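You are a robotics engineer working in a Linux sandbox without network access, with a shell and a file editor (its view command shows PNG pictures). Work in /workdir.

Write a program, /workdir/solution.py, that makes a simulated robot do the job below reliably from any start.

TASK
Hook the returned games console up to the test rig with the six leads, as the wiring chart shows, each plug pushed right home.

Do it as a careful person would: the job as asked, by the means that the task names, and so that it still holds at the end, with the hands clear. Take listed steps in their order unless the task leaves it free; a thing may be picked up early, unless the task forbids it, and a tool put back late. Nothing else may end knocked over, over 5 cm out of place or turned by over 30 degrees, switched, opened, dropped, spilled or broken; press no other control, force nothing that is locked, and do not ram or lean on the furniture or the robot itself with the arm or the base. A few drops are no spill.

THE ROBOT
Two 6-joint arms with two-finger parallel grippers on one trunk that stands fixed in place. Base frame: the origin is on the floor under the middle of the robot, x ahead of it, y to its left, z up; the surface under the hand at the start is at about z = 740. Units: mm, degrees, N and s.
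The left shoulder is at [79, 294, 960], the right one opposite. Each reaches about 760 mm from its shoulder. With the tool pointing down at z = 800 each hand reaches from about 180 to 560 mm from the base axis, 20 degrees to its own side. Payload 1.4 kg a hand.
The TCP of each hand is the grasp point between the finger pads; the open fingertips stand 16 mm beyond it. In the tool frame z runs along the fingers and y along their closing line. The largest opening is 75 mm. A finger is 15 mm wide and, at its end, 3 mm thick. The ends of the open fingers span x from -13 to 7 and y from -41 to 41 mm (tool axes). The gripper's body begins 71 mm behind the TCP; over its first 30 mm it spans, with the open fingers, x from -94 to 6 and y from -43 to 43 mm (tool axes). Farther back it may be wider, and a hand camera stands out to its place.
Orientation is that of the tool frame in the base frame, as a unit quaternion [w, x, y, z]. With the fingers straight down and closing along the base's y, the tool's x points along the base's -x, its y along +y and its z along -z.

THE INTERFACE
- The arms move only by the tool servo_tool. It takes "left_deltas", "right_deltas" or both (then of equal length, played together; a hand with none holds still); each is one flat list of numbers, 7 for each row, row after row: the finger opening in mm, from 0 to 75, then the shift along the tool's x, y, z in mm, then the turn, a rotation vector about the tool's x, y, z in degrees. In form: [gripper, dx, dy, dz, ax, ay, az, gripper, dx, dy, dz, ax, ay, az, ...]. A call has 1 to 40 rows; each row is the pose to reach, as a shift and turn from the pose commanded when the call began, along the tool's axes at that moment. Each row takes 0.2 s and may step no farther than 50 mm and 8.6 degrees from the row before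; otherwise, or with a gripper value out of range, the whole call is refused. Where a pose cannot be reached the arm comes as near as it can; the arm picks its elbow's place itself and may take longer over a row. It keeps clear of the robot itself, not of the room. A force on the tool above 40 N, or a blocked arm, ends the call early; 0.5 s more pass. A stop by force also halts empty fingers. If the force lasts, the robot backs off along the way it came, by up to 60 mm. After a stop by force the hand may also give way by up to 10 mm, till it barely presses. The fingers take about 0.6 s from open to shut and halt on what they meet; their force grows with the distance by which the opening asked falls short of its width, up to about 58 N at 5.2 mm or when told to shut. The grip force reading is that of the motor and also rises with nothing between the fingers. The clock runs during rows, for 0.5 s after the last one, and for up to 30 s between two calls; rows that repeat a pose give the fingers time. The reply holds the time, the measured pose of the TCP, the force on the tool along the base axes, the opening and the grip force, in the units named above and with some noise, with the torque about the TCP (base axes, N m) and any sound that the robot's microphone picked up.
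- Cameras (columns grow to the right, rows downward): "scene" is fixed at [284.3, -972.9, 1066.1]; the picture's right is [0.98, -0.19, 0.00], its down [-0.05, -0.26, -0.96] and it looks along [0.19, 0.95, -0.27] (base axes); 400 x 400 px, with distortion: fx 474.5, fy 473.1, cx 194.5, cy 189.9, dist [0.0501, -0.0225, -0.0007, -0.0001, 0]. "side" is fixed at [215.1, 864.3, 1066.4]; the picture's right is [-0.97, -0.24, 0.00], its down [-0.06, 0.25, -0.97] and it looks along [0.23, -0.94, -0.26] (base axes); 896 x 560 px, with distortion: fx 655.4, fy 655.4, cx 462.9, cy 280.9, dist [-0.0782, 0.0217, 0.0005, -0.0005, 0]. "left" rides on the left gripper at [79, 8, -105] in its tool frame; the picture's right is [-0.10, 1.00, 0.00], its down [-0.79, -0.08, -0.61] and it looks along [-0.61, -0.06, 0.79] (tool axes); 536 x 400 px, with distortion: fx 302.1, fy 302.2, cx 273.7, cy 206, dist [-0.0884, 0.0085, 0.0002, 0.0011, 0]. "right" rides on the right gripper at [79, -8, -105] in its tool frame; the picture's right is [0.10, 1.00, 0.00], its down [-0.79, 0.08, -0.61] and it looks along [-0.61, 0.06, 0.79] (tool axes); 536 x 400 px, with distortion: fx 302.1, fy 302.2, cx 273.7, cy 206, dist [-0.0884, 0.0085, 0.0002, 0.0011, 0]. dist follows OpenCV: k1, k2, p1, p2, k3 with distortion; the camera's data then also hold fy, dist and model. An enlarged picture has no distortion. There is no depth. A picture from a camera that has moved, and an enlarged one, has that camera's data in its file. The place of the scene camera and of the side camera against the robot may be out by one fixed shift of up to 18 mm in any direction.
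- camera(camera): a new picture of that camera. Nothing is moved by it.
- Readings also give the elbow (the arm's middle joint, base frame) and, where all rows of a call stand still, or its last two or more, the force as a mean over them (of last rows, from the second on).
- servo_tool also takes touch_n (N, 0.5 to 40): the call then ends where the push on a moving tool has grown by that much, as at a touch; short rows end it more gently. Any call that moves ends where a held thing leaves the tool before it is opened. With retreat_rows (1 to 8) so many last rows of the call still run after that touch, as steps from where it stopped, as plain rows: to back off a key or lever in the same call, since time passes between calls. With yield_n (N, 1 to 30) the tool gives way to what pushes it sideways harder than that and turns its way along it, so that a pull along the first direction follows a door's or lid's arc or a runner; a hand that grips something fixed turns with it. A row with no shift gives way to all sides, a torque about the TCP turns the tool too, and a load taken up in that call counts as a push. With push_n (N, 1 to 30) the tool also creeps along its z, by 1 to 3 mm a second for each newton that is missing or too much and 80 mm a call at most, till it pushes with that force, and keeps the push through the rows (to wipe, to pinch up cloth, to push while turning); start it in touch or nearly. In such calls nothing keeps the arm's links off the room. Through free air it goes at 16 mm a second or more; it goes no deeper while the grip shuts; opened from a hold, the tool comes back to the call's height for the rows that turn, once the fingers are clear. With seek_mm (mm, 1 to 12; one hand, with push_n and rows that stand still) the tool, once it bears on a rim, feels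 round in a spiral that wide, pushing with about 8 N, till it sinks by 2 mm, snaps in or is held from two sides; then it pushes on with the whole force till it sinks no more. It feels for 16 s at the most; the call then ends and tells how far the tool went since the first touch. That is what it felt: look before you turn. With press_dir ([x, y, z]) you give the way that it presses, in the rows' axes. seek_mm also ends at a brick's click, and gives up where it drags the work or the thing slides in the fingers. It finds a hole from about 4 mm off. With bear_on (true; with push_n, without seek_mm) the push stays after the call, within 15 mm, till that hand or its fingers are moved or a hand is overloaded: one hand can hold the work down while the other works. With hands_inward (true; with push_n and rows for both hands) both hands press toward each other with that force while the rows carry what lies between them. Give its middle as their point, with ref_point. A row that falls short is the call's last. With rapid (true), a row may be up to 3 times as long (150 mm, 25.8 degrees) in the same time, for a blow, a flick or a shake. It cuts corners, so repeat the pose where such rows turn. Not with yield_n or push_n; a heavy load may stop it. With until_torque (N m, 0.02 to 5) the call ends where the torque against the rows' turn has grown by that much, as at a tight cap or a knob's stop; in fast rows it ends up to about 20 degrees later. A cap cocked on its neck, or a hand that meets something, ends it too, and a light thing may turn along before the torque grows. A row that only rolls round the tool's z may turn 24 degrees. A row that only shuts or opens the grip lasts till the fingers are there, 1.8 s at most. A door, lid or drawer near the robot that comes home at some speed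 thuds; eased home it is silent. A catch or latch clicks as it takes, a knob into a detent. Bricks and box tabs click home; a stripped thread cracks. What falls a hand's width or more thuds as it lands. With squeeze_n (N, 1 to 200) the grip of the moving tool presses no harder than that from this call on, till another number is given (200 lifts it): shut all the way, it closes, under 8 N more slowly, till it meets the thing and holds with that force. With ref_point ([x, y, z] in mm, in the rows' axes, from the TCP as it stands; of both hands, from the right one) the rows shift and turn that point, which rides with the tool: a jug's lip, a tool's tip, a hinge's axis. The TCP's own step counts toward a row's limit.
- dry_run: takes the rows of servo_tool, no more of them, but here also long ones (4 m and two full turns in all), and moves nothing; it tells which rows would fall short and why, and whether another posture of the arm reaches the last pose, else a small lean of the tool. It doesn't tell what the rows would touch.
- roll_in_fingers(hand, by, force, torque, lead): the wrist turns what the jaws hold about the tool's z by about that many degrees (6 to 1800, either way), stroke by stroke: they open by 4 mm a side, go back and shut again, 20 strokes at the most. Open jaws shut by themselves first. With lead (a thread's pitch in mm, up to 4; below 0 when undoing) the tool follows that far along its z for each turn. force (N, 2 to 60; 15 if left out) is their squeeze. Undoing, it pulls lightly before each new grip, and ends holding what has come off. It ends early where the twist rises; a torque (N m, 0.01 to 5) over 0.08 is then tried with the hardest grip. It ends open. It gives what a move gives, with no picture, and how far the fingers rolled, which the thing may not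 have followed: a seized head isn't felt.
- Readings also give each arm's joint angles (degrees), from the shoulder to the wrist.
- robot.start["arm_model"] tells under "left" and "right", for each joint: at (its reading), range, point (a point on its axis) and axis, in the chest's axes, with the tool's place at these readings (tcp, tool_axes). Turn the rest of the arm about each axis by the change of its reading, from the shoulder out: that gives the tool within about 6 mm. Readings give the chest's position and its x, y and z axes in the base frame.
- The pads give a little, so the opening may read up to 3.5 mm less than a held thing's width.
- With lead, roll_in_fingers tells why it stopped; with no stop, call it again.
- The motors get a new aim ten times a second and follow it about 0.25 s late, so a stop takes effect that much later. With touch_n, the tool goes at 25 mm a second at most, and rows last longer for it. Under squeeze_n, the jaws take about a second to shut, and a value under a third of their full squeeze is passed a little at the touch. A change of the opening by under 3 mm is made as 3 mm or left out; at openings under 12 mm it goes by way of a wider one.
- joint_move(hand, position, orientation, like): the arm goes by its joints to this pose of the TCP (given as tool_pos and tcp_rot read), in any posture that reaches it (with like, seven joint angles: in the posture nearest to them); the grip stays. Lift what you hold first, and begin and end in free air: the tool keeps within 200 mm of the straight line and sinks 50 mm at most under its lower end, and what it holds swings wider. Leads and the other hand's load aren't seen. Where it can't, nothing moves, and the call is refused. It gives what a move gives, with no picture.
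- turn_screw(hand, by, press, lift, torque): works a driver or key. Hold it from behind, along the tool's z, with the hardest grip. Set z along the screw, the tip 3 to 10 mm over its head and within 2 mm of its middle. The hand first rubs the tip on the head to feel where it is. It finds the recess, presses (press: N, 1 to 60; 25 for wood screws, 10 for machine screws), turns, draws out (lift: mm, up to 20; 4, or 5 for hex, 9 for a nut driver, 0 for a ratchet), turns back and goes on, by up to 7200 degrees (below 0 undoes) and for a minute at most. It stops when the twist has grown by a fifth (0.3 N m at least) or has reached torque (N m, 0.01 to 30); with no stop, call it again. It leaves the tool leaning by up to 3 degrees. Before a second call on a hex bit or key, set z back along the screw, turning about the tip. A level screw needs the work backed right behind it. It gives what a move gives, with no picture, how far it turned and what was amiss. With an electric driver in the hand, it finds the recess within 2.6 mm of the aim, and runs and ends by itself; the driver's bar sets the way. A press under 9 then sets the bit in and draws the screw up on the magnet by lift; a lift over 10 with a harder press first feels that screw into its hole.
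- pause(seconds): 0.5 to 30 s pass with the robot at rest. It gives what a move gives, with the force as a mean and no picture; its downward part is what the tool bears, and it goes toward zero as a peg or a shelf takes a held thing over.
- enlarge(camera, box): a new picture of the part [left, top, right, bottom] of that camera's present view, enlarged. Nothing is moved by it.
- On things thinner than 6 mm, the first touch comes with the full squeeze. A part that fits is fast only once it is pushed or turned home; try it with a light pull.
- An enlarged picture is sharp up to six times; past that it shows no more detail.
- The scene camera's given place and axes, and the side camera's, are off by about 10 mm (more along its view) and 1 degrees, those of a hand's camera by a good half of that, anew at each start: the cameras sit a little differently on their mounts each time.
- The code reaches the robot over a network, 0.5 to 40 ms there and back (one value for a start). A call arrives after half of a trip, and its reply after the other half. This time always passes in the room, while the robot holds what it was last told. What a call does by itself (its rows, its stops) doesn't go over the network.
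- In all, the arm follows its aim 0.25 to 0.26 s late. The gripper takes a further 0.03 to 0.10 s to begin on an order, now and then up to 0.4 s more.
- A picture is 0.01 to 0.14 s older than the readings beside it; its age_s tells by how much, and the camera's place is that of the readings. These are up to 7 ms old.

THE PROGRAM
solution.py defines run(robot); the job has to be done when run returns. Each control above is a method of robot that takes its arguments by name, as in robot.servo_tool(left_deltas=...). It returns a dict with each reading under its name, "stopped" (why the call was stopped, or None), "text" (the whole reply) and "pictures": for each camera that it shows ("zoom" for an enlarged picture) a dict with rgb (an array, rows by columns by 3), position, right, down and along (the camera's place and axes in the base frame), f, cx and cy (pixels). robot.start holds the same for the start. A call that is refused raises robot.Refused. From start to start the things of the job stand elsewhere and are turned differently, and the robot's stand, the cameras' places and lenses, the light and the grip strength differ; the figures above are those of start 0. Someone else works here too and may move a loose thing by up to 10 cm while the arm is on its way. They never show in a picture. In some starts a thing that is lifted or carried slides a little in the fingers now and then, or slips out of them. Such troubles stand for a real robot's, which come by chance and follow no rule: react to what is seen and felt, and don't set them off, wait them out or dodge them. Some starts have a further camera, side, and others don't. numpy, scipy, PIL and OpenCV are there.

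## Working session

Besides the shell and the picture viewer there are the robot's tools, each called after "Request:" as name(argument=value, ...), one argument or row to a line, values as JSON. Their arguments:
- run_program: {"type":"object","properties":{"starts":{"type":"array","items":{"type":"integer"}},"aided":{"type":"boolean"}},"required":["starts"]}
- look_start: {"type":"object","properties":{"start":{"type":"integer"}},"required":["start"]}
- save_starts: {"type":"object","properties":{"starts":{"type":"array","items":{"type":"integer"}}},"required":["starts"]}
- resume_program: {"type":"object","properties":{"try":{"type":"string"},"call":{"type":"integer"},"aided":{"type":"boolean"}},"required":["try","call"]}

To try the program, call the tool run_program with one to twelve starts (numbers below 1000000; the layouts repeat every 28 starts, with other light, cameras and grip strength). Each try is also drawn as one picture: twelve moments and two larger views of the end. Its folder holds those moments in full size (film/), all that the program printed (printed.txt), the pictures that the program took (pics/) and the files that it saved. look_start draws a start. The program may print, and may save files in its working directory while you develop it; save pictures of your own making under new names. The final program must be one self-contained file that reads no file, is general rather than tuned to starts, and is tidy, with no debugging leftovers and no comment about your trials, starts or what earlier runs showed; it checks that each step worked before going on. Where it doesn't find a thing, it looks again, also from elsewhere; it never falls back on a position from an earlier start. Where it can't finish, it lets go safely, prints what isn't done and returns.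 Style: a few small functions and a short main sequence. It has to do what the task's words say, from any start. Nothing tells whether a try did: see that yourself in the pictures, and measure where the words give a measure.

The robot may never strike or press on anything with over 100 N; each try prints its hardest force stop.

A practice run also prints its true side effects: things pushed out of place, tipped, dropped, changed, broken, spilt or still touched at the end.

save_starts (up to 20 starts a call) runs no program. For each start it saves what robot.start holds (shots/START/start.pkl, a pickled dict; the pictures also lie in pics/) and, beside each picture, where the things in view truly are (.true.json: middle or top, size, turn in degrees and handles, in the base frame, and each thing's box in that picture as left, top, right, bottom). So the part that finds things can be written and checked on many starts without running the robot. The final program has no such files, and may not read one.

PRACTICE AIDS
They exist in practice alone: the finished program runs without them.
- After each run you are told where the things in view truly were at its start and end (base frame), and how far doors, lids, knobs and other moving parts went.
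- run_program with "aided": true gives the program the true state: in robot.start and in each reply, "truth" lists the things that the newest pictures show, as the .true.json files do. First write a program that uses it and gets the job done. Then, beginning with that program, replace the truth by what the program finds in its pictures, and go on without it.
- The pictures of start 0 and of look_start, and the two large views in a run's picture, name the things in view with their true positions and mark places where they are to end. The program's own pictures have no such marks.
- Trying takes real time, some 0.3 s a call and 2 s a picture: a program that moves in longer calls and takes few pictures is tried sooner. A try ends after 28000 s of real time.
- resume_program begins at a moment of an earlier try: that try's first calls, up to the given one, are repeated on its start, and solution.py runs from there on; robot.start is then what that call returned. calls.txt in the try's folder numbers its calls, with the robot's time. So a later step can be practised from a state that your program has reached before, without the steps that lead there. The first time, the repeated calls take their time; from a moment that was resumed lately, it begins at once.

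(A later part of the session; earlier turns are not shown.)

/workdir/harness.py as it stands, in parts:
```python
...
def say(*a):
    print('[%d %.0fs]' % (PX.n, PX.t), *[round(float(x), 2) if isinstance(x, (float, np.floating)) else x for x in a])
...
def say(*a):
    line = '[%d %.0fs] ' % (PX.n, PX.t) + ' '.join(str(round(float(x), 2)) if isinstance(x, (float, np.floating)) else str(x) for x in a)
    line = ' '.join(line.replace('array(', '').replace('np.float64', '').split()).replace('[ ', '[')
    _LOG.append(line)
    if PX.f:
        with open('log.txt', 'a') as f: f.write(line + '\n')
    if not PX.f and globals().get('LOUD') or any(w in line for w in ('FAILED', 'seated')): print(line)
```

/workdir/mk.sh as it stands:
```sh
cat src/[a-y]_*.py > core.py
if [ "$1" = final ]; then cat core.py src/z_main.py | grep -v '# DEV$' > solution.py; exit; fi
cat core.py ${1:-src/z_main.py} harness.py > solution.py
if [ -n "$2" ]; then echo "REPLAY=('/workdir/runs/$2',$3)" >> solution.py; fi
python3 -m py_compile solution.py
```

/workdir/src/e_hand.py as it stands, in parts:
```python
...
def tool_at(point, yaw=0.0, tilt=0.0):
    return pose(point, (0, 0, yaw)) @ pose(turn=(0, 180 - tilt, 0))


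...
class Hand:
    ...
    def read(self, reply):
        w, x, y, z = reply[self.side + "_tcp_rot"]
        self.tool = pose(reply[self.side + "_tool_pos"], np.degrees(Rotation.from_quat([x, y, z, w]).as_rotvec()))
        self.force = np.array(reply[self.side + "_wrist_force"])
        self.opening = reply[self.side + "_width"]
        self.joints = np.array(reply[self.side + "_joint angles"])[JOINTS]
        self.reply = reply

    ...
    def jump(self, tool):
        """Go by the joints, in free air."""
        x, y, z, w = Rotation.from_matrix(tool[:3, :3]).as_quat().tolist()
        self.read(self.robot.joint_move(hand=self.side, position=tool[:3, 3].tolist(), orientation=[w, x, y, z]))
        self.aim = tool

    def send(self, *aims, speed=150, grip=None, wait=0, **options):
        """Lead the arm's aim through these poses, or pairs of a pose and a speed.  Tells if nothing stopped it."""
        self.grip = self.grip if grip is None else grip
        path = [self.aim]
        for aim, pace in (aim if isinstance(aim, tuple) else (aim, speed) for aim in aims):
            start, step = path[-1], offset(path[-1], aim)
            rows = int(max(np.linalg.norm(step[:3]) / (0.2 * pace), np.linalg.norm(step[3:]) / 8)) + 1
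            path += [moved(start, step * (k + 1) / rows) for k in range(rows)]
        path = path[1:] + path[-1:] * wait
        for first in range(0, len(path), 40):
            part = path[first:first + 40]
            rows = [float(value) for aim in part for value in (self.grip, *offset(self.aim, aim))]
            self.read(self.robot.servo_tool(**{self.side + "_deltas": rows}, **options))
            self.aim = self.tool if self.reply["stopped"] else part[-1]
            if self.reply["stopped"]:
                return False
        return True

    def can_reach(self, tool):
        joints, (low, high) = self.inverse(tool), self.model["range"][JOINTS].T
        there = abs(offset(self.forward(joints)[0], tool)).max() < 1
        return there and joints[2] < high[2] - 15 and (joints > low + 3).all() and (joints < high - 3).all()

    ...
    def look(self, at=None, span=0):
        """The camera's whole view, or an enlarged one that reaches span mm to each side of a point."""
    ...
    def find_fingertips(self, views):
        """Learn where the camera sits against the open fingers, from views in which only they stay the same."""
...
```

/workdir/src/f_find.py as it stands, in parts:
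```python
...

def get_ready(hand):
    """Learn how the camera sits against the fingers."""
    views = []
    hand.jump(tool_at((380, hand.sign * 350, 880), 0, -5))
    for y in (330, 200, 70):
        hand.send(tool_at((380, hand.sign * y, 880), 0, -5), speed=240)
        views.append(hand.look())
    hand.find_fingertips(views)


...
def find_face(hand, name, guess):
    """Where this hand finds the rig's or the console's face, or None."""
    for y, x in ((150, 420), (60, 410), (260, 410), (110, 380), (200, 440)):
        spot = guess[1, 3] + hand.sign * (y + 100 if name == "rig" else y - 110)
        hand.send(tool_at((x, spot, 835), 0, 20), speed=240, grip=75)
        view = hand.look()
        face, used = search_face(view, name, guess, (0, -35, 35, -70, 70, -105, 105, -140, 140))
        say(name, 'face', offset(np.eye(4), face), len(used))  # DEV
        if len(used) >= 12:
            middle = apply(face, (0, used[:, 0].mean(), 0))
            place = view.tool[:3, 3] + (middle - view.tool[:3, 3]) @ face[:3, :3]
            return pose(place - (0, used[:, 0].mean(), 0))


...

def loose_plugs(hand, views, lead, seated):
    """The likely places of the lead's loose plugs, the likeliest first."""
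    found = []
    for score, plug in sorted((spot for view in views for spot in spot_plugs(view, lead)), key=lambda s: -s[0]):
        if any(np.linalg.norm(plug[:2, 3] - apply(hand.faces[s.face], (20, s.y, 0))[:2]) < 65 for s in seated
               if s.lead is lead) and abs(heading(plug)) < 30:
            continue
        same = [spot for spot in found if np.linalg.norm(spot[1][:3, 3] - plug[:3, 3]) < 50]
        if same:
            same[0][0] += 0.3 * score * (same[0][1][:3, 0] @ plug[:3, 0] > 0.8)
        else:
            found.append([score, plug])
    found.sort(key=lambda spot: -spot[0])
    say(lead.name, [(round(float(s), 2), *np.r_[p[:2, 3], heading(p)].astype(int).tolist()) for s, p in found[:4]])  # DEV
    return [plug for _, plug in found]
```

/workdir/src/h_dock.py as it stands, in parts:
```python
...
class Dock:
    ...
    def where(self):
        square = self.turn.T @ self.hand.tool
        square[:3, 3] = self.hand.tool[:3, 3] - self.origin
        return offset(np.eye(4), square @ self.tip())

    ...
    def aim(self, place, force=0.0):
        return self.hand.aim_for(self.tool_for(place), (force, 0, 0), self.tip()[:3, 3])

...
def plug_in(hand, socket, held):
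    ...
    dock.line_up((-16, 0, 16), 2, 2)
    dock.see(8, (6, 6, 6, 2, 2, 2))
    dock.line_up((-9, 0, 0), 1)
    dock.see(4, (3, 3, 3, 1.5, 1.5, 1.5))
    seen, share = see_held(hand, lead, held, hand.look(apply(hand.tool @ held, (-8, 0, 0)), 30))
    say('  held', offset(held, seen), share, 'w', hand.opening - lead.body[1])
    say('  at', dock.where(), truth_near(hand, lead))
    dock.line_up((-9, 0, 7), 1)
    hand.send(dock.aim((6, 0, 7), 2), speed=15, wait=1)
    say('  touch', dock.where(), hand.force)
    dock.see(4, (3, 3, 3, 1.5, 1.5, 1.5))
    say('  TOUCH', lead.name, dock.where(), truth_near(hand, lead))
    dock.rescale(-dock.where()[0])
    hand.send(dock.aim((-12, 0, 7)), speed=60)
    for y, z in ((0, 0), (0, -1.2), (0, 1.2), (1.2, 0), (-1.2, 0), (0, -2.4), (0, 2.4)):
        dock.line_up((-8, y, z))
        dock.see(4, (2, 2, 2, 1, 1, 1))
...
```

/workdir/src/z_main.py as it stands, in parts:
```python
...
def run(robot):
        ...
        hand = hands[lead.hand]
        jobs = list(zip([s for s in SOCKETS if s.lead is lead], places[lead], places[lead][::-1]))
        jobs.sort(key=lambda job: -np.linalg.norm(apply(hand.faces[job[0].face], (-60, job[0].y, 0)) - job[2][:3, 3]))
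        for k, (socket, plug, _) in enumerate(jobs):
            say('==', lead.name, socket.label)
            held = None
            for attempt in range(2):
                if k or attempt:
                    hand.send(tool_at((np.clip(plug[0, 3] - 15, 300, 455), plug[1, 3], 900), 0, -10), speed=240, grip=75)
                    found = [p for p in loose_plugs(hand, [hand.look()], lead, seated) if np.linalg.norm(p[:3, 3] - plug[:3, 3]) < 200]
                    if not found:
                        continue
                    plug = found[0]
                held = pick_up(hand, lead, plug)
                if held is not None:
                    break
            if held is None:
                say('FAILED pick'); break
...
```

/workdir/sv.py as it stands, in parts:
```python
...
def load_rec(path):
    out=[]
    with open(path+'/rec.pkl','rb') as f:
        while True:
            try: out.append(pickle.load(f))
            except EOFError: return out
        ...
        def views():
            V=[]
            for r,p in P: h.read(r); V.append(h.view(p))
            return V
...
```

```bash
cd /workdir && ls runs/019_start0 && cut -c1-170 runs/019_start0/log.txt | grep -v ' line ' | head -120
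```

```text
calls.txt
film
film.png
log.txt
pics
printed.txt
rec.pkl
solution.py
[9 6s] rig face [542.1 -45.4 778.2 0.2 -1.8 1.2] 21
[11 8s] console face [531.7 -48.7 780.3 -1.1 -0.3 2.3] 15
[23 16s] black [(1.37, 276, 319, 95), (0.83, 313, -126, -80), (0.69, 543, 138, -90), (0.39, 522, 200, 105)]
[23 16s] red [(2.87, 496, 444, 89), (1.94, 499, -11, -85)]
[23 16s] green [(2.09, 394, 19, -80), (2.08, 384, 388, 89), (1.3, 394, 126, -85), (0.93, 384, 205, -90)]
[33 26s] rig face [538.6 -43.9 791.7 2.3 -2.4 -0.5] 19
[35 28s] console face [531.5 -38.2 781.1 3.1 -0.4 0.2] 17
[47 37s] white [(2.01, 330, -364, -105), (1.57, 358, 6, 89), (0.62, 553, -300, -80), (0.49, 561, -479, -105)]
[47 37s] blue [(2.08, 488, -535, -85), (2.04, 465, -73, 89), (0.6, 587, -525, -35), (0.49, 542, -493, 165)]
[47 37s] yellow [(2.08, 343, -504, -100), (1.68, 422, -62, 80)]
[48 41s] == red VIDEO
[48 41s] hold (6, 0, 25, (3.0))
[52 47s] red [(1.18, 493, -17, -95)]
[52 47s] hold (12, 0, 25, (6.0))
[55 50s] plug [500.8 -14.3 750.3] [10.3 3.9 4.3 1. -15.4 4.5] 0.69
[55 50s] hold (18, 0, 25, (9.0))
[57 52s] plug [499.9 -19.9 747.4] [5.7 -0.8 -2.9 1. -1. 0.7] 0.97
[57 52s] hold (12, 0, 25, (4.0))
[60 56s] plug [496.9 -20.4 747.9] [0.5 -3. 0.5 1.2 -1.1 -0.6] 0.89
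[61 58s] down [-117.7 -6.1 1.3]
[62 59s] width -21.0
[63 62s] FAILED pick
[64 65s] == blue USB 2
[64 65s] hold (0, 0, 25, (29.0))
[67 68s] plug [451.6 -70.9 746.7] [-2.7 1.1 1.7 0.1 -3.2 -1.3] 0.98
[67 68s] hold (0, 0, 25, (39.0))
[69 70s] plug [450.3 -73. 746.2] [-2.1 1.4 -0.5 -0.7 -2.7 -0.2] 1.0
[69 70s] hold (0, 0, 25, (40.0))
[72 74s] plug [452. -76.9 747.3] [-3.9 -1.4 1.1 -0.1 -2.8 -0.3] 1.0
[73 76s] down [2. 52.4 -0.4]
[74 77s] width -2.7
[76 78s] held [-2.2 0. 2.4 0. -0.4 0. ] [8. 1.8 -4.1 2.6 -1.2 1.9] 0.44
[79 83s] face [1.2 0.2 1.5 3.1 -1.2 0.2] 16 3
[82 86s] face [-0.8 0.1 0.7 -0.1 -0. -0.2] 11 0
[87 91s] face [1.6 0.5 0.3 0.1 -0. 0.3] 12 2
[88 91s] held [11.4 1.7 -4.5 1.5 -4.5 1.1] 0.57 w -3.0
[88 91s] at [-35.9 -11.2 -25. -1.3 3.9 -0.5] [[462., -86., 745., 98., 90.])]
[93 99s] touch [-15.4 -3.4 0.2 -1. 4.1 0.6] [-6.9 0.3 3.8]
[94 99s] face [2.6 -1.5 0.8 -0.1 -0.4 -0.1] 16 0
[94 99s] TOUCH blue [-17.9 -1.9 -0.4 -0.9 4.5 0.7] [[462., -86., 745., 97., 90.])]
[100 105s] face [-3. 2.1 0. 0.1 0.2 0.3] 17 0
[104 110s] at [-9.7 -1.9 -0.1 -0.3 0.2 -0.3] [[462., -86., 745., 97., 90.])]
[105 112s] peck [0.1 -1.2 0.8 -0.1 1. 0.4] [-6.1 -0.3 -0.5] None
[106 114s] PECK (0, 0) [1.6 -2.1 1.5 -0.1 1. 0.9] [-6.1 0.7 1.1] None
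[112 120s] face [-0. -0.2 -0.2 -0. 0.1 -0.1] 18 0
[116 125s] at [-8. -0. -0.7 -0. -0. 0.2] [[462., -86., 745., 97., 90.])]
[117 127s] peck [0.1 -1.2 -2.4 -0. 1.2 0.6] [-5.1 -0.4 1.8] None
[118 129s] PECK (0, -1.2) [1.5 -2. -1.8 -0. 0.9 0.6] [-8.6 -0.9 1.4] None
[123 134s] face [0.5 -0.6 0.1 0. 0. -0.1] 18 0
[123 134s] at [-8.6 0.2 1.2 0. -0.1 -0.1] [[462., -86., 745., 97., 90.])]
[124 136s] peck [-0.2 -3.5 1.4 -0.2 1.1 0.2] [-5.1 -2. 0.5] None
[125 138s] PECK (0, 1.2) [1.1 -4.5 2.5 -0.3 1. 0.4] [-5.2 0.6 0.4] None
[131 144s] face [-0.4 0.4 -0.3 -0. 0. 0.1] 17 0
[135 149s] at [-9. 0.4 -1.4 0.1 0.2 -0.1] [[462., -86., 745., 97., 90.])]
[136 151s] peck [0. -1.8 -0.6 -0.3 0.9 0.1] [-4.9 -0.7 0. ] None
[137 153s] PECK (1.2, 0) [1.4 -2.7 0.4 -0.6 0.7 0.5] [-8.9 0. 0.1] None
[143 159s] face [0.1 -0.3 0.2 0. 0. -0. ] 18 0
[147 164s] at [-9.5 -1.8 -0.4 -0.1 0.2 -0.1] [[462., -86., 745., 97., 90.])]
[148 165s] peck [0. -4.9 -4.9 -0.1 1.3 0.3] [-5.3 -1.4 0.7] None
[149 167s] PECK (-1.2, 0) [1.3 -5.9 -4.3 -0.4 1.2 0.7] [-8. -0.7 0.4] None
[154 172s] face [-0.1 1.1 -0.3 0.1 -0.1 0.1] 17 0
[158 177s] at [-9.5 -0.2 -3.3 -0.3 0.1 0.1] [[462., -86., 745., 97., 90.])]
[159 179s] peck [0. -2. -1.7 -0.3 1. 0.2] [-5. -2. 0.7] None
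[160 181s] PECK (0, -2.4) [1.6 -3.1 -0.9 -0.1 1.1 0.5] [-8.9 -1.4 0.5] None
[166 187s] face [-0.3 -0.1 -0. -0.1 -0. -0. ] 17 0
[170 192s] at [-7.7 -1.2 2.4 -0.1 -0. -0.2] [[462., -86., 745., 97., 90.])]
[171 194s] peck [0.4 -1.7 3.3 -0. 0.7 0.5] [-5.7 -1.1 0.5] None
[172 196s] PECK (0, 2.4) [1.8 -2.6 3.9 -0.2 0.7 0.7] [-8.2 -1.1 1. ] None
[173 197s] FAILED plug
[177 204s] == yellow NET IN
[177 204s] hold (0, 0, 25, (99.0))
[180 207s] plug [359.3 -477.7 743.4] [2.5 0.8 -3.6 4.6 -3. -0.2] 0.87
[180 207s] hold (0, 0, 25, (99.0))
[182 210s] plug [354.5 -477.3 743.5] [-0.4 -4.7 0.1 4.4 -3.4 0.3] 0.89
[182 210s] hold (0, 0, 25, (99.0))
[185 213s] plug [354.5 -475.9 744.1] [-1.4 -0. 0.6 3.4 -4.8 1.6] 0.92
[186 215s] down [18.1 -5.2 5.5]
[187 216s] width -2.3
[189 217s] held [-18.5 0. -5.6 0. -3.8 0. ] [-2.3 1.4 0.8 2.8 -0.8 0.8] 0.94
[192 222s] face [2.9 -3.3 1.1 1.2 -2.5 -0.7] 11 3
[195 225s] face [0.9 1.1 0.5 0.2 -0.2 0.3] 11 3
[200 229s] face [-0.1 1.1 1.2 -0. -0.1 0.1] 13 5
[201 229s] held [-3. 1.1 1.1 0.7 0.5 -0.4] 0.95 w -2.3
[201 229s] at [23.6 -5.1 29.8 -0. -3.5 1.2] []
[206 237s] touch [16.6 -6.3 25.8 -1. -2.3 -0.3] [-6.3 1.8 4.2]
[207 237s] face [-0.8 -1.3 -0.9 -0.2 0.1 -0.2] 13 5
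[207 237s] TOUCH yellow [17.4 -5. 26.7 -0.9 -2.4 -0.1] []
[213 243s] face [-1.2 0.6 5.1 -1.2 0. -0.1] 2 1
[217 249s] at [-1.5 -6.5 36.1 -1.5 -3.6 -0.3] []
[218 256s] peck [-0.1 -6.7 36. -1.9 -0.2 -0.5] [2.9 -1.2 6.7] None
[219 260s] PECK (0, 0) [-0.5 -5.8 35.7 -2.1 1.6 -0.6] [2.4 -1.7 4.7] None
[225 271s] face [-0.5 -0.6 -0.2 -0. 0.1 0.1] 13 5
[229 279s] at [-1.2 -5.8 35.7 -1.2 -3.5 -0. ] []
[230 286s] peck [-1.4 -5.2 36. -1.7 -1.8 -0.4] [0.5 -0.3 2.4] None
[231 290s] PECK (0, -1.2) [-1.2 -4.8 36.1 -2. -0.6 -0.9] [1.4 0. 3.2] None
[237 301s] face [0.1 -0.1 -0. 0. 0.1 0. ] 13 5
[241 309s] at [-1.8 -4.3 35.6 -0.7 -4. 0.1] []
[242 316s] peck [-1.8 -3.9 35.8 -0.7 -2.8 0.1] [-0.2 -0.6 2.6] None
[243 320s] PECK (0, 1.2) [-1.3 -3.3 35.8 -0.6 -1.9 -0.2] [0.9 -0.8 4.4] None
[249 331s] face [-0.2 0.5 0. -0. 0.1 -0. ] 12 4
[253 339s] at [-1.7 -2.1 35.6 -1.5 -5.1 0.2] []
[254 347s] peck [-1.6 -2. 36.1 -2.1 -4.8 -0. ] [-0.5 0.5 3.6] None
[255 351s] PECK (1.2, 0) [-1.4 -2.2 36.4 -2.4 -4.3 -0.3] [1.1 -1. 6.3] None
[261 362s] face [0.2 -0.2 0.1 -0. -0.1 -0. ] 11 3
[265 370s] at [-2.1 -2.1 35.8 -0.8 -5.8 0.6] []
[266 378s] peck [-2.4 -1.2 36. -0.7 -6. 0.6] [-2. 1.3 2.9] None
[267 383s] PECK (-1.2, 0) [-2.3 -0.8 36. -0.7 -5.7 0.6] [1.4 -1.2 3.9] None
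[273 394s] face [-0.3 -0.2 0.1 -0.1 0. 0. ] 12 4
[277 403s] at [-2.5 0.2 35.7 -2.5 -6.5 0.7] []
[278 411s] peck [-2.6 0.5 36.1 -3.6 -7.2 0.5] [-1.2 0.4 5.2] None
[279 416s] PECK (0, -2.4) [-2.4 0.6 36.3 -4.7 -7.1 -0. ] [-0.6 -0.5 5.7] None
[285 428s] face [-0. -0.3 -0.3 -0. 0. 0. ] 11 3
[289 437s] at [-3.6 -1.1 34.2 -0.1 -9.3 0.5] []
[291 448s] peck [-3.6 -0.9 35.5 -0.6 -10.1 1.1] [-1.6 1.1 7.2] None
[292 453s] PECK (0, 2.4) [-3.7 -1.1 35.7 -0.9 -10.9 1.2] [-1.4 1.2 5.9] None
[293 456s] FAILED plug
[297 462s] == green AUDIO
[297 462s] hold (0, 0, 25, (99.0))
[300 464s] plug [399.2 14.4 741.1] [25.4 0.3 -4.9 9.9 -7.8 1.1] 0.54
[300 464s] hold (0, 0, 25, (98.0))
```

```bash
cd /workdir && sed -n 12,40p runs/019_start0/log.txt | grep ' line ' | cut -c1-120; python3 - <<'E'
from sv import *
rec=load_rec('runs/019_start0')
for e in rec[47:80]:
    if e[1]=='servo_tool':
        side='left' if 'left_deltas' in e[2] else 'right'; r=e[3]; rows=np.array(e[2][side+'_deltas']).reshape(-1,7)
        print(e[0],side,len(rows),rows[-1].round(0),np.array(r[side+'_tool_pos']).round(0),r['stopped'],[l[:200] for l in r['text'].split('\n') if not l.startswith(('left_','right_','chest','time','truth'))])
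E
```

```text
[56 52s] line [122.3 3.3 -52. -4.4 -0.4 1.9]
[58 54s] line [120.1 -5. -42.2 -3.1 1.5 1.2]
[59 56s] line [113. -9.5 -39.3 -3.1 3. 0.7]
[68 70s] line [-16.5 56.8 11.2 0.2 0.3 -0.1]
[70 72s] line [-10.2 53. 10.7 -0.3 -0.8 0. ]
[71 74s] line [4.2 52.5 12.1 -1.5 -0.1 0.9]
[78 83s] line [51.6 -17. -4.7 2.4 4.3 -0.9]
48 right 9 [  75.  118. -355.   51.   -0.  -10.    0.] [ 274. -463.  900.] None ["right joints allow a turn about the tool's z of: [160.0, -80.0]"]
49 left 12 [  75. -163. -447.   53.   14.  -25.   85.] [491. 170. 846.] None ["left joints allow a turn about the tool's z of: [40.0, -190.0]"]
51 left 12 [ 75. -61. -36. -34.  -6.  33. -86.] [452. 122. 897.] None ["left joints allow a turn about the tool's z of: [140.0, -90.0]"]
53 left 13 [ 75. -47.  40.  45.   3. -36.  97.] [494. 160. 840.] None ["left joints allow a turn about the tool's z of: [30.0, -200.0]"]
56 left 7 [51. 12. -9. 46. -7.  2. -1.] [501. 149. 804.] None ["left joints allow a turn about the tool's z of: [40.0, -200.0]"]
58 left 7 [ 37.  -0. -20.  37.   6.   2.  -3.] [493. 137. 764.] None ["left joints allow a turn about the tool's z of: [40.0, -190.0]"]
59 left 6 [37. -3. -9.  8.  1.  2. -0.] [489. 129. 764.] None ["left joints allow a turn about the tool's z of: [40.0, -190.0]"]
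61 left 6 [ 37.   2. -18.  29.   2.   1.   0.] [488. 127. 761.] None ["left joints allow a turn about the tool's z of: [50.0, -190.0]"]
62 left 4 [ 0. -0.  0. -0.  0. -0.  0.] [483. 126. 758.] None ["left joints allow a turn about the tool's z of: [50.0, -190.0]"]
63 left 4 [ 37. -20.   8. -56.   0.  -0.   0.] [473. 124. 775.] None ["left joints allow a turn about the tool's z of: [50.0, -190.0]"]
64 left 14 [  75.  413. -123. -291.  -10.   22.  -91.] [328. 610. 884.] None ["left joints allow a turn about the tool's z of: [70.0, -170.0]"]
65 right 12 [  75. -135.  364.   54.  -20.  -20.  -88.] [ 406. -104.  848.] None ["right joints allow a turn about the tool's z of: [190.0, -50.0]"]
68 right 7 [47.  5. 16. 53. -2.  0. -3.] [396. -83. 800.] None ["right joints allow a turn about the tool's z of: [190.0, -50.0]"]
70 right 7 [33. 23. -2. 24. -1. -1.  1.] [398. -90. 770.] None ["right joints allow a turn about the tool's z of: [190.0, -50.0]"]
71 right 6 [33. 12. -4. -0. -1.  0.  0.] [ 400. -103.  763.] None ["right joints allow a turn about the tool's z of: [190.0, -50.0]"]
73 right 6 [33. 26. -5. 18. -0.  1.  1.] [ 401. -106.  758.] None ["right joints allow a turn about the tool's z of: [190.0, -50.0]"]
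74 right 4 [ 0. -0. -0. -0. -0.  0.  0.] [ 410. -105.  758.] None ["right joints allow a turn about the tool's z of: [190.0, -50.0]"]
75 right 3 [  0. -17.   2. -36.  -0.   0.   0.] [ 399. -117.  764.] None ["right joints allow a turn about the tool's z of: [190.0, -50.0]"]
77 right 13 [  0. -36.  25. -15.  41.  -3.  83.] [376. -97. 797.] None ["right joints allow a turn about the tool's z of: [80.0, -160.0]"]
78 right 5 [  0. -31. -35.  19.   2.   5.  -1.] [ 413. -128.  798.] None ["right joints allow a turn about the tool's z of: [90.0, -150.0]"]
```

```bash
cd /workdir && python3 - <<'E'
from sv import *
rec=load_rec('runs/019_start0')
for e in rec[1:48]:
    if e[1] in('servo_tool','joint_move'):
        side=e[2].get('hand') or ('left' if 'left_deltas' in e[2] else 'right'); r=e[3]; rows=np.array(e[2].get(side+'_deltas',[0]*7)).reshape(-1,7)
        print(e[0],side,len(rows),rows[-1].round(0),np.array(r[side+'_tool_pos']).round(0),np.array(r[side+'_joint angles']).round(0),r['stopped'],[l[:300] for l in r['text'].split('\n') if not l.startswith(('left','right','chest','time','truth'))])
E
```

```text
1 left 1 [0 0 0 0 0 0 0] [384. 349. 886.] [-7. 28.  0. 92. 64. 91. -7.] None []
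2 left 1 [ 75.  -0. -20.  -0.  -0.  -0.   0.] [382. 332. 883.] [-5. 28.  0. 93. 64. 90. -5.] None []
4 left 3 [  75.   -0. -130.   -0.   -0.   -0.    0.] [380. 205. 883.] [14. 30.  0. 90. 65. 89. 14.] None []
6 left 3 [  75.   -0. -130.   -0.   -0.   -0.    0.] [382.  74. 880.] [31. 42.  0. 70. 71. 88. 31.] None []
8 left 4 [ 75. -44. 120.  41.  -0. -25.   0.] [419. 186. 830.] [ 18.  24.   0. 111.  27.  96.  17.] None []
10 left 5 [  75.   -0. -198.   -0.   -0.   -0.    0.] [421.  -6. 837.] [ 41.  43.   0.  78.  44. 103.  40.] None []
12 left 4 [  75.   66.  -40. -125.   -0.   30.    0.] [331. -39. 921.] [46. 52.  0. 45. 87. 86. 46.] None []
14 left 5 [ 75.  -0. 210.  -0.  -0.  -0.   0.] [330. 166. 914.] [22. 22.  0. 95. 69. 88. 22.] None []
16 left 5 [ 75.  -0. 210.  -0.  -0.  -0.   0.] [324. 373. 916.] [-13.  17.   0. 101.  68.  91. -13.] None []
18 left 4 [  75. -138.   40.  -24.   -0.   -0.    0.] [450. 411. 927.] [-14.  48.   0.  49.  87.  91. -14.] None []
20 left 4 [  75.   -0. -190.   -0.   -0.   -0.    0.] [449. 224. 926.] [10. 46.  0. 55. 85. 89. 10.] None []
22 left 4 [  75.   -0. -190.   -0.   -0.   -0.    0.] [449. 168. 924.] [16. 50.  0. 47. 88. 88. 16.] None []
24 left 11 [ 75. 118. 448.  51.  -0. -10.   0.] [330. 611. 885.] [-46.  37.   0.  77.  63.  87. -46.] None []
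25 right 1 [0 0 0 0 0 0 0] [ 377. -351.  882.] [-8. 28.  0. 93. 64. 91. -8.] None []
26 right 1 [75. -0. 20. -0. -0. -0.  0.] [ 379. -331.  882.] [-5. 28.  0. 93. 64. 90. -5.] None []
28 right 3 [ 75.  -0. 130.  -0.  -0.  -0.   0.] [ 379. -201.  882.] [15. 30.  0. 90. 64. 89. 15.] None []
30 right 3 [ 75.  -0. 130.  -0.  -0.  -0.   0.] [380. -72. 883.] [31. 42.  0. 71. 71. 88. 31.] None []
32 right 5 [  75.  -44. -228.   41.   -0.  -25.    0.] [ 420. -296.  833.] [  1.  20.   0. 116.  25.  91.   1.] None []
34 right 5 [ 75.  -0. 213.  -0.  -0.  -0.   0.] [420. -87. 838.] [ 32.  30.   0.  99.  33. 100.  30.] None []
36 right 4 [  75.   66.   40. -125.   -0.   30.    0.] [317. -48. 932.] [38. 35.  0. 72. 80. 84. 37.] None []
38 right 5 [  75.   -0. -210.   -0.   -0.   -0.    0.] [ 316. -251.  929.] [ 8. 18.  0. 98. 74. 88.  8.] None []
40 right 5 [  75.   -0. -210.   -0.   -0.   -0.    0.] [ 315. -464.  930.] [-27.  24.   0.  90.  75.  94. -26.] None []
42 right 4 [  75. -138.  -40.  -24.   -0.   -0.    0.] [ 397. -491.  929.] [-25.  45.   0.  56.  87.  94. -25.] None []
44 right 4 [ 75.  -0. 190.  -0.  -0.  -0.   0.] [ 395. -303.  924.] [-0. 35.  0. 74. 82. 90. -0.] None []
46 right 4 [ 75.  -0. 190.  -0.  -0.  -0.   0.] [ 399. -110.  929.] [25. 45.  0. 56. 87. 86. 24.] None []
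```

```bash
cd /workdir && python3 - <<'E'
from sv import *
rec=load_rec('runs/019_start0')
for n in (12,22,42,20):
    r=rec[n][3]; print(n,[k for k in r if not k.startswith(('left_','right_'))]); print([l[:400] for l in r['text'].split('\n') if not l.startswith(('left_','right_','chest','time','truth'))])
import collections
C=collections.Counter()
for run in ('019_start0','019_start8'):
  for e in load_rec('runs/'+run)[1:]:
    if e[1]=='servo_tool': C[str(e[3]['stopped'])[:300]]+=1
for k,v in C.most_common(8): print(v,k)
E
sed -n '22p;42p' runs/019_start0/calls.txt | cut -c1-400
```

```text
12 ['stopped', 'text', 'time', 'left hand out of reach, approached as far as the arm can', "left joints allow a turn about the tool's z of", 'chest position', 'chest axes', 'truth', 'pictures']
['left hand out of reach, approached as far as the arm can: row 4 (row 4: joint 4 at its end (1 is at the shoulder); short by 20.0 mm and 4.0 degrees)', "left joints allow a turn about the tool's z of: [0.0, -70.0]"]
22 ['stopped', 'text', 'time', 'left hand out of reach, approached as far as the arm can', "left joints allow a turn about the tool's z of", 'chest position', 'chest axes', 'truth', 'pictures']
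['left hand out of reach, approached as far as the arm can: row 2 (row 2: joint 4 at its end (1 is at the shoulder); short by 37.0 mm and 0.0 degrees)', "left joints allow a turn about the tool's z of: [140.0, -100.0]"]
42 ['stopped', 'text', 'time', 'right hand out of reach, approached as far as the arm can', "right joints allow a turn about the tool's z of", 'chest position', 'chest axes', 'truth', 'pictures']
['right hand out of reach, approached as far as the arm can: row 3 (row 3: joint 4 at its end (1 is at the shoulder); short by 25.0 mm and 0.0 degrees)', "right joints allow a turn about the tool's z of: [10.0, -90.0]"]
20 ['stopped', 'text', 'time', "left joints allow a turn about the tool's z of", 'chest position', 'chest axes', 'truth', 'pictures']
["left joints allow a turn about the tool's z of: [130.0, -110.0]"]
446 None
10 stopped in row 8 (right hand): the force on the tool passed its limit at 45 N (the readings are from after the stop); the commanded pose is now the measured one
8 stopped in row 8 (right hand): the force on the tool passed its limit at 44 N (the readings are from after the stop); the commanded pose is now the measured one
8 stopped in row 8 (right hand): the force on the tool passed its limit at 46 N (the readings are from after the stop); the commanded pose is now the measured one
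6 stopped in row 9 (right hand): the force on the tool passed its limit at 43 N (the readings are from after the stop); the commanded pose is now the measured one
5 stopped in row 8 (right hand): the force on the tool passed its limit at 43 N (the readings are from after the stop); the commanded pose is now the measured one
4 stopped in row 7 (right hand): the force on the tool passed its limit at 46 N (the readings are from after the stop); the commanded pose is now the measured one
2 stopped in row 18 (right hand): the force on the tool passed its limit at 41 N (the readings are from after the stop); the commanded pose is now the measured one
22 16.2 s servo_tool
42 34.3 s servo_tool
```

```bash
cd /workdir && python3 - <<'E'
p='src/e_hand.py'; s=open(p).read()
s=s.replace('''            self.aim = self.tool if self.reply["stopped"] else part[-1]
            if self.reply["stopped"]:
                return False
''','''            if self.reply["stopped"] or "out of reach" in self.reply["text"]:
                say('  STOP', self.reply['stopped'], [l for l in self.reply['text'].split('\\n') if 'out of reach' in l])  # DEV
                self.aim = self.tool
                return False
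            self.aim = part[-1]
''')
open(p,'w').write(s)
p='src/f_find.py'; s=open(p).read()
s=s.replace('''def get_ready(hand):''','''def look_from(hand, point, tilt):
    """A view with the open hand at a point, leaning forward by the tilt or as much more as the arm needs."""
    for tool in (tool_at(point, 0, tilt + more) for more in range(0, 30, 4)):
        if hand.can_reach(tool):
            hand.send(tool, speed=240, grip=75)
            break
    return hand.look()


def get_ready(hand):''')
s=s.replace('''    views = []
    hand.jump(tool_at((380, hand.sign * 350, 880), 0, -5))
    for y in (330, 200, 70):
        hand.send(tool_at((380, hand.sign * y, 880), 0, -5), speed=240)
        views.append(hand.look())
    hand.find_fingertips(views)
''','''    hand.jump(tool_at((380, hand.sign * 350, 880), 0, -5))
    hand.find_fingertips([look_from(hand, (380, hand.sign * y, 880), -5) for y in (330, 200, 70)])
''')
s=s.replace('''        hand.send(tool_at((x, spot, 835), 0, 20), speed=240, grip=75)
        view = hand.look()
''','''        view = look_from(hand, (x, spot, 835), 20)
''')
a=s.index('    views = []\n    for x, y in ((315'); b=s.index('def loose_plugs')
s=s[:a]+'''    spots = ((310, 80, -10), (310, 265, -10), (310, 450, -10), (420, 450, 4), (420, 265, 4), (420, 80, 4))
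    return [look_from(hand, (x + shift, hand.sign * y - 40 + 2 * shift, 915), tilt) for x, y, tilt in spots]


'''+s[b:]
open(p,'w').write(s)
p='src/z_main.py'; s=open(p).read()
s=s.replace('''                    hand.send(tool_at((np.clip(plug[0, 3] - 15, 300, 455), plug[1, 3], 900), 0, -10), speed=240, grip=75)
                    found = [p for p in loose_plugs(hand, [hand.look()], lead, seated)''','''                    view = look_from(hand, (np.clip(plug[0, 3] - 25, 290, 440), plug[1, 3], 880), -4)
                    found = [p for p in loose_plugs(hand, [view], lead, seated)''')
open(p,'w').write(s)
p='src/h_dock.py'; s=open(p).read()
s=s.replace('''    hand.send(dock.aim((6, 0, 7), 2), speed=15, wait=1)''','''    if abs(dock.where()[:3] - (-9, 0, 7)).max() > 5: return False
    hand.send(dock.aim((6, 0, 7), 2), speed=15, wait=1)''')
open(p,'w').write(s)
E
sh mk.sh
```

```text
(no output)
```

Request:
run_program(
  starts=[0,8],
  aided=true,
)

```text
start 0: the program ran to its end; ended at 644 s after 532 calls; force stops 0; side effects: none; picture: runs/020_start0/film.png
truly, at the start (base frame, mm): black lead middle [297.0, 97.0, 742.0]; black plug middle [279.0, 305.0, 746.0], turned 5.0 degrees; black plug middle [314.0, -110.0, 746.0], turned -175.0 degrees; red lead middle [497.0, 212.0, 742.0]; red plug middle [499.0, 419.0, 746.0], turned -1.0 degrees; red plug middle [495.0, 4.0, 746.0], turned 179.0 degrees; green lead middle [389.0, 202.0, 743.0]; green plug middle [384.0, 370.0, 746.0], turned 1.0 degrees; green plug middle [393.0, 34.0, 746.0], turned -179.0 degrees; white lead middle [349.0, -189.0, 742.0]; white plug middle [354.0, -26.0, 745.0], turned 1.0 degrees; white plug middle [327.0, -351.0, 745.0], turned 169.0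 degrees; blue lead middle [467.0, -307.0, 742.0]; blue plug middle [451.0, -99.0, 745.0], turned 4.0 degrees; blue plug middle [483.0, -515.0, 745.0], turned -176.0 degrees; yellow lead middle [384.0, -291.0, 742.0]
truly, at the end (base frame, mm): black lead middle [422.0, 218.0, 760.0]; black plug middle [519.0, 367.0, 774.0], turned -90.0 degrees; black plug middle [464.0, 65.0, 775.0], turned -84.0 degrees; red lead middle [388.0, 174.0, 744.0]; red plug middle [474.0, 360.0, 746.0], turned -40.0 degrees; red plug middle [360.0, -28.0, 746.0], turned 179.0 degrees; green lead middle [387.0, 73.0, 750.0]; green plug middle [375.0, 235.0, 746.0], turned -2.0 degrees; green plug middle [479.0, -26.0, 773.0], turned -83.0 degrees; white lead middle [343.0, -188.0, 742.0]; white plug middle [339.0, -25.0, 745.0], turned 2.0 degrees; white plug middle [328.0, -350.0, 745.0], turned 169.0 degrees; blue lead middle [397.0, -306.0, 745.0]; blue plug middle [427.0, -119.0, 746.0], turned -40.0 degrees; blue plug middle [478.0, -490.0, 745.0], turned -144.0 degrees; yellow lead middle [379.0, -309.0, 743.0]
[156 171s] FAILED plug
[270 309s] FAILED plug
[319 371s] FAILED plug
[392 464s] FAILED plug
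[418 499s] FAILED pick
[528 638s] FAILED plug
[532 644s] seated 1

start 8: the program ran to its end; ended at 772 s after 629 calls; force stops 1, the hardest at 41 N; side effects: none; picture: runs/020_start8/film.png
truly, at the start (base frame, mm): black lead middle [339.0, 107.0, 742.0]; black plug middle [379.0, 312.0, 746.0], turned -11.0 degrees; black plug middle [298.0, -98.0, 746.0], turned 169.0 degrees; red lead middle [480.0, 202.0, 742.0]; red plug middle [480.0, 410.0, 746.0], turned 0.0 degrees; red plug middle [480.0, -5.0, 746.0], turned -180.0 degrees; green lead middle [407.0, 211.0, 743.0]; green plug middle [427.0, 378.0, 746.0], turned -7.0 degrees; green plug middle [386.0, 44.0, 746.0], turned 173.0 degrees; white lead middle [360.0, -206.0, 742.0]; white plug middle [344.0, -44.0, 745.0], turned 6.0 degrees; white plug middle [365.0, -370.0, 745.0], turned 178.0 degrees; blue lead middle [506.0, -348.0, 742.0]; blue plug middle [481.0, -141.0, 745.0], turned 7.0 degrees; blue plug middle [532.0, -555.0, 745.0], turned -173.0 degrees; yellow lead middle [406.0, -291.0, 742.0]
truly, at the end (base frame, mm): black lead middle [439.0, 227.0, 757.0]; black plug middle [519.0, 367.0, 774.0], turned -90.0 degrees; black plug middle [520.0, 82.0, 775.0], turned -90.0 degrees; red lead middle [422.0, 98.0, 751.0]; red plug middle [504.0, 246.0, 746.0], turned -37.0 degrees; red plug middle [518.0, 35.0, 773.0], turned -86.0 degrees; green lead middle [449.0, 93.0, 756.0]; green plug middle [523.0, 187.0, 774.0], turned -90.0 degrees; green plug middle [524.0, -10.0, 774.0], turned -91.0 degrees; white lead middle [357.0, -207.0, 742.0]; white plug middle [344.0, -44.0, 745.0], turned 6.0 degrees; white plug middle [365.0, -370.0, 745.0],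 turned -180.0 degrees; blue lead middle [427.0, -229.0, 755.0]; blue plug middle [519.0, -103.0, 773.0], turned -87.0 degrees; blue plug middle [519.0, -355.0, 774.0], turned -90.0 degrees; yellow lead middle [399.0, -303.0, 742.0]
[179 207s] FAILED pick
[402 481s] FAILED plug
[535 651s] FAILED pick
[629 772s] seated 7
```

```bash
cd /workdir && for r in 020_start0 020_start8; do grep -E '==|TOUCH|HOME|FAILED|STOP|width|held' runs/$r/log.txt | cut -d' ' -f1,3- | cut -c1-130; done
```

```text
[48 == red VIDEO
[58 width -0.8
[60 held [-2.5 0. -5.6 0. -1.2 0. ] [-1.1 -0.3 0.2 -5.8 1. -0.1] 0.88
[70 held [-1.4 -0.4 0. -5.3 1.5 -0.4] 0.84 w -1.1
[76 TOUCH red [2.4 -5.4 15.5 -0.4 -0.3 -0.5] [[503., 19., 790., 0., 89.])]
[156 FAILED plug
[160 == blue USB 2
[170 width -1.0
[172 held [-0.4 0. -0.7 0. -1.6 0. ] [-2.4 0.2 -0.1 0.8 -0.1 -0.5] 0.9
[183 held [-3.2 0.3 0.2 0.8 0.5 0.1] 0.88 w -1.0
[189 TOUCH blue [4. 2.9 11.6 0.3 -0.1 0.2] [[507., -111., 786., 2., 90.])]
[270 FAILED plug
[274 == yellow NET IN
[283 width -1.7
[285 held [0.6 0. -4.7 0. -4.8 0. ] [3.8 1.2 -0.1 1.8 0.1 -0.7] 0.71
[293 held [2.1 0.9 0.7 1.5 1.2 -0.7] 0.84 w -2.0
[299 TOUCH yellow [7. -1.5 12.6 0.2 -0. -0.1] []
[314 STOP stopped in row 8 (right hand): the arm was blocked; the commanded pose is now the measured one []
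[315 STOP stopped in row 10 (right hand): the arm was blocked; the commanded pose is now the measured one []
[316 STOP stopped in row 9 (right hand): the arm was blocked; the commanded pose is now the measured one []
[318 HOME yellow False 34 [6. -1.2 -0.3 -0.4 1.1 -0.4] []
[319 FAILED plug
[323 == green AUDIO
[333 width -0.8
[335 held [-1.8 0. -6. 0. 5.5 0. ] [0.7 0.3 1.9 -0.2 -7. 0.7] 0.7
[347 held [1. -0. -2.6 0.6 3.8 -0.1] 0.77 w -1.1
[353 TOUCH green [2.8 -6.2 15.7 -0.4 0.1 -0.3] [[505., -28., 792., 1., 96.])]
[388 STOP stopped in row 12 (left hand): the arm was blocked; the commanded pose is now the measured one []
[389 STOP stopped in row 10 (left hand): the arm was blocked; the commanded pose is now the measured one []
[391 HOME green False 34 [7.5 -0.7 -2.6 -0.5 0.8 0.6] [[517., -19., 773., 1., 93.])]
[392 FAILED plug
[396 == white USB 1
[405 width -17.0
[417 width -17.0
[418 FAILED pick
[419 == black DC OUT
[429 width -1.0
[431 held [-0.5 0. -1.6 0. -0.7 0. ] [2.9 0.1 -1.2 0.4 -2.5 0.4] 0.82
[441 held [3.3 0.1 -1.5 0.1 -2.3 0.3] 0.85 w -1.0
[447 TOUCH black [3.3 0.7 7.1 -0.1 0.5 -0.2] [[509., 368., 783., 0., 90.])]
[463 HOME black True 16 [9.6 -0.3 0.4 0.2 0.5 -0.5] [[519., 367., 774., 0., 90.])]
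[465 == black DC IN
[477 width -13.0
[478 STOP None ["left hand out of reach, approached as far as the arm can: row 1 (row 1: the arm can't take that pose from this po
[484 STOP None ["left hand out of reach, approached as far as the arm can: row 3 (row 3: the arm would meet the robot's body; shor
[486 STOP None ["left hand out of reach, approached as far as the arm can: row 5 (row 5: the arm would meet the robot's body; shor
[490 width -1.0
[492 held [-4. 0. -3.2 0. 0.4 0. ] [-0.4 0.2 -0. 0.4 -1.2 0.5] 0.98
[503 held [0.3 0. -0.4 -0.1 -1.4 0.2] 0.86 w -1.0
[509 TOUCH black [5.5 -7.3 13. -0.5 -0.9 -0.2] [[490., 64., 789., 3., 90.])]
[524 STOP stopped in row 11 (left hand): the arm was blocked; the commanded pose is now the measured one []
[525 STOP stopped in row 10 (left hand): the arm was blocked; the commanded pose is now the measured one []
[527 HOME black False 34 [26.5 8.4 2.1 -0.7 -2.7 -0.4] [[515., 78., 773., 2., 91.])]
[528 FAILED plug
[48 == blue USB 2
[57 width -1.0
[59 held [0.5 0. -2.4 0. 0.5 0. ] [3.5 0.8 -2. 0.1 -1.8 0.5] 0.84
[69 held [1.8 0.8 -1.2 1.2 -1. 1. ] 0.92 w -1.0
[74 TOUCH blue [1.4 1.8 12. 0.3 0.8 0.3] [[497., -102., 787., 2., 89.])]
[99 HOME blue True 22 [8.4 -0.2 0.2 -0.1 -1.4 -3. ] [[515., -108., 773., 2., 91.])]
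[101 == blue STICK
[112 width -1.0
[114 held [0.3 0. -0.7 0. -2.2 0. ] [-0.3 0.7 -1.9 0.6 -0.3 0.7] 0.79
[124 held [1.1 0.8 -2.6 0. -1.1 0.5] 0.72 w -1.0
[130 TOUCH blue [3.7 -0.5 10. -0.1 0.3 -0.5] [[510., -355., 785., 0., 90.])]
[158 HOME blue True 16 [9. -0.4 1.3 -0. 0.1 -0.5] [[519., -355., 774., 0., 90.])]
[161 == white USB 1
[170 STOP stopped in row 7 (right hand): the force on the tool passed its limit at 41 N (the readings are from after the stop); th
[171 width -17.0
[179 FAILED pick
[180 == red VIDEO
[189 width -0.3
[191 held [-1.6 0. -1.5 0. -2.9 0. ] [-0.6 -0.3 0.4 -2.4 0.3 -0.6] 0.93
[202 held [-0.4 -0.1 0.2 -1.6 0.3 -0.2] 0.77 w -0.7
[208 TOUCH red [2.4 -4.5 13.3 -0.2 0.3 -0.4] [[496., 23., 789., 4., 89.])]
[285 STOP stopped in row 11 (left hand): the arm was blocked; the commanded pose is now the measured one []
[287 HOME red True 28 [8.6 0.4 0.7 -0.3 -1.6 4.1] [[518., 35., 774., 4., 90.])]
[289 == red VIDEO IN
[300 width -0.3
[302 held [1.1 0. -2.1 0. -1. 0. ] [-0.2 -0.1 0.2 -2.4 -0. -0. ] 0.94
[313 held [0.9 0. -0.2 -1.7 -0.6 0.3] 0.86 w -0.7
[319 TOUCH red [2.4 -1.2 7.1 -0.1 0.7 -0.2] [[508., 261., 782., 0., 89.])]
[402 FAILED plug
[406 == green AUDIO
[415 width -1.1
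[417 held [-0.7 0. -1.7 0. -2.7 0. ] [1.1 -0.3 -1. -1.5 -0.6 -0.5] 0.58
[426 held [-1.8 0.3 0.3 -0.3 1.1 0.5] 0.76 w -1.1
[431 TOUCH green [3.7 -2.7 17.9 -0.4 -0.3 -0.5] [[511., -12., 793., 0., 90.])]
[460 HOME green True 22 [13.1 0.2 0.6 -0.1 -0.3 -0.5] [[524., -10., 774., 0., 90.])]
[462 == green AUDIO IN
[474 width -1.1
[476 held [0.2 0. -2.9 0. 2.1 0. ] [1. -0.3 -0.9 -1. -1.5 -0.3] 0.6
[484 held [-2.6 0. 0.4 -1.6 0.8 -0.5] 0.6 w -1.1
[490 TOUCH green [3.4 -1.3 11. 0. 0.5 -0. ] [[509., 185., 786., 0., 90.])]
[505 STOP stopped in row 11 (left hand): the arm was blocked; the commanded pose is now the measured one []
[506 STOP stopped in row 11 (left hand): the arm was blocked; the commanded pose is now the measured one []
[508 HOME green True 28 [14.2 0.3 0.4 -0.8 0.3 -0.5] [[523., 187., 774., 0., 90.])]
[511 == yellow NET IN
[521 width -10.5
[534 width -16.0
[535 STOP None ["right hand out of reach, approached as far as the arm can: row 1 (row 1: the arm can't take that pose from this p
[535 FAILED pick
[536 == black DC OUT
[545 width -0.5
[547 held [0.4 0. -2.9 0. -0.1 0. ] [3.3 -0.4 -1.1 -0.8 -1.4 -0.3] 0.91
[555 held [4.5 -0.4 -1.7 -0.5 -1.9 -0.1] 0.89 w -0.9
[561 TOUCH black [4. 2. 10. 0.2 -0.1 0.1] [[509., 369., 786., 0., 90.])]
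[577 HOME black True 22 [9.6 0. -0.1 -0.1 0.2 -0.1] [[519., 367., 774., 0., 90.])]
[579 == black DC IN
[591 width -0.9
[593 held [-2.1 0. -2.2 0. -3.5 0. ] [-1.5 0.1 0.5 -1.4 0.1 0.3] 0.92
[605 held [-1.2 -0.2 0.3 -0.9 0.1 -0.4] 0.71 w -0.9
[609 TOUCH black [5.6 -2.4 18.1 -0.6 -0.7 0.1] [[511., 80., 795., 0., 90.])]
[626 HOME black True 22 [9.2 -0.2 0.6 0.3 0.2 -0.3] [[520., 82., 775., 0., 88.])]
```

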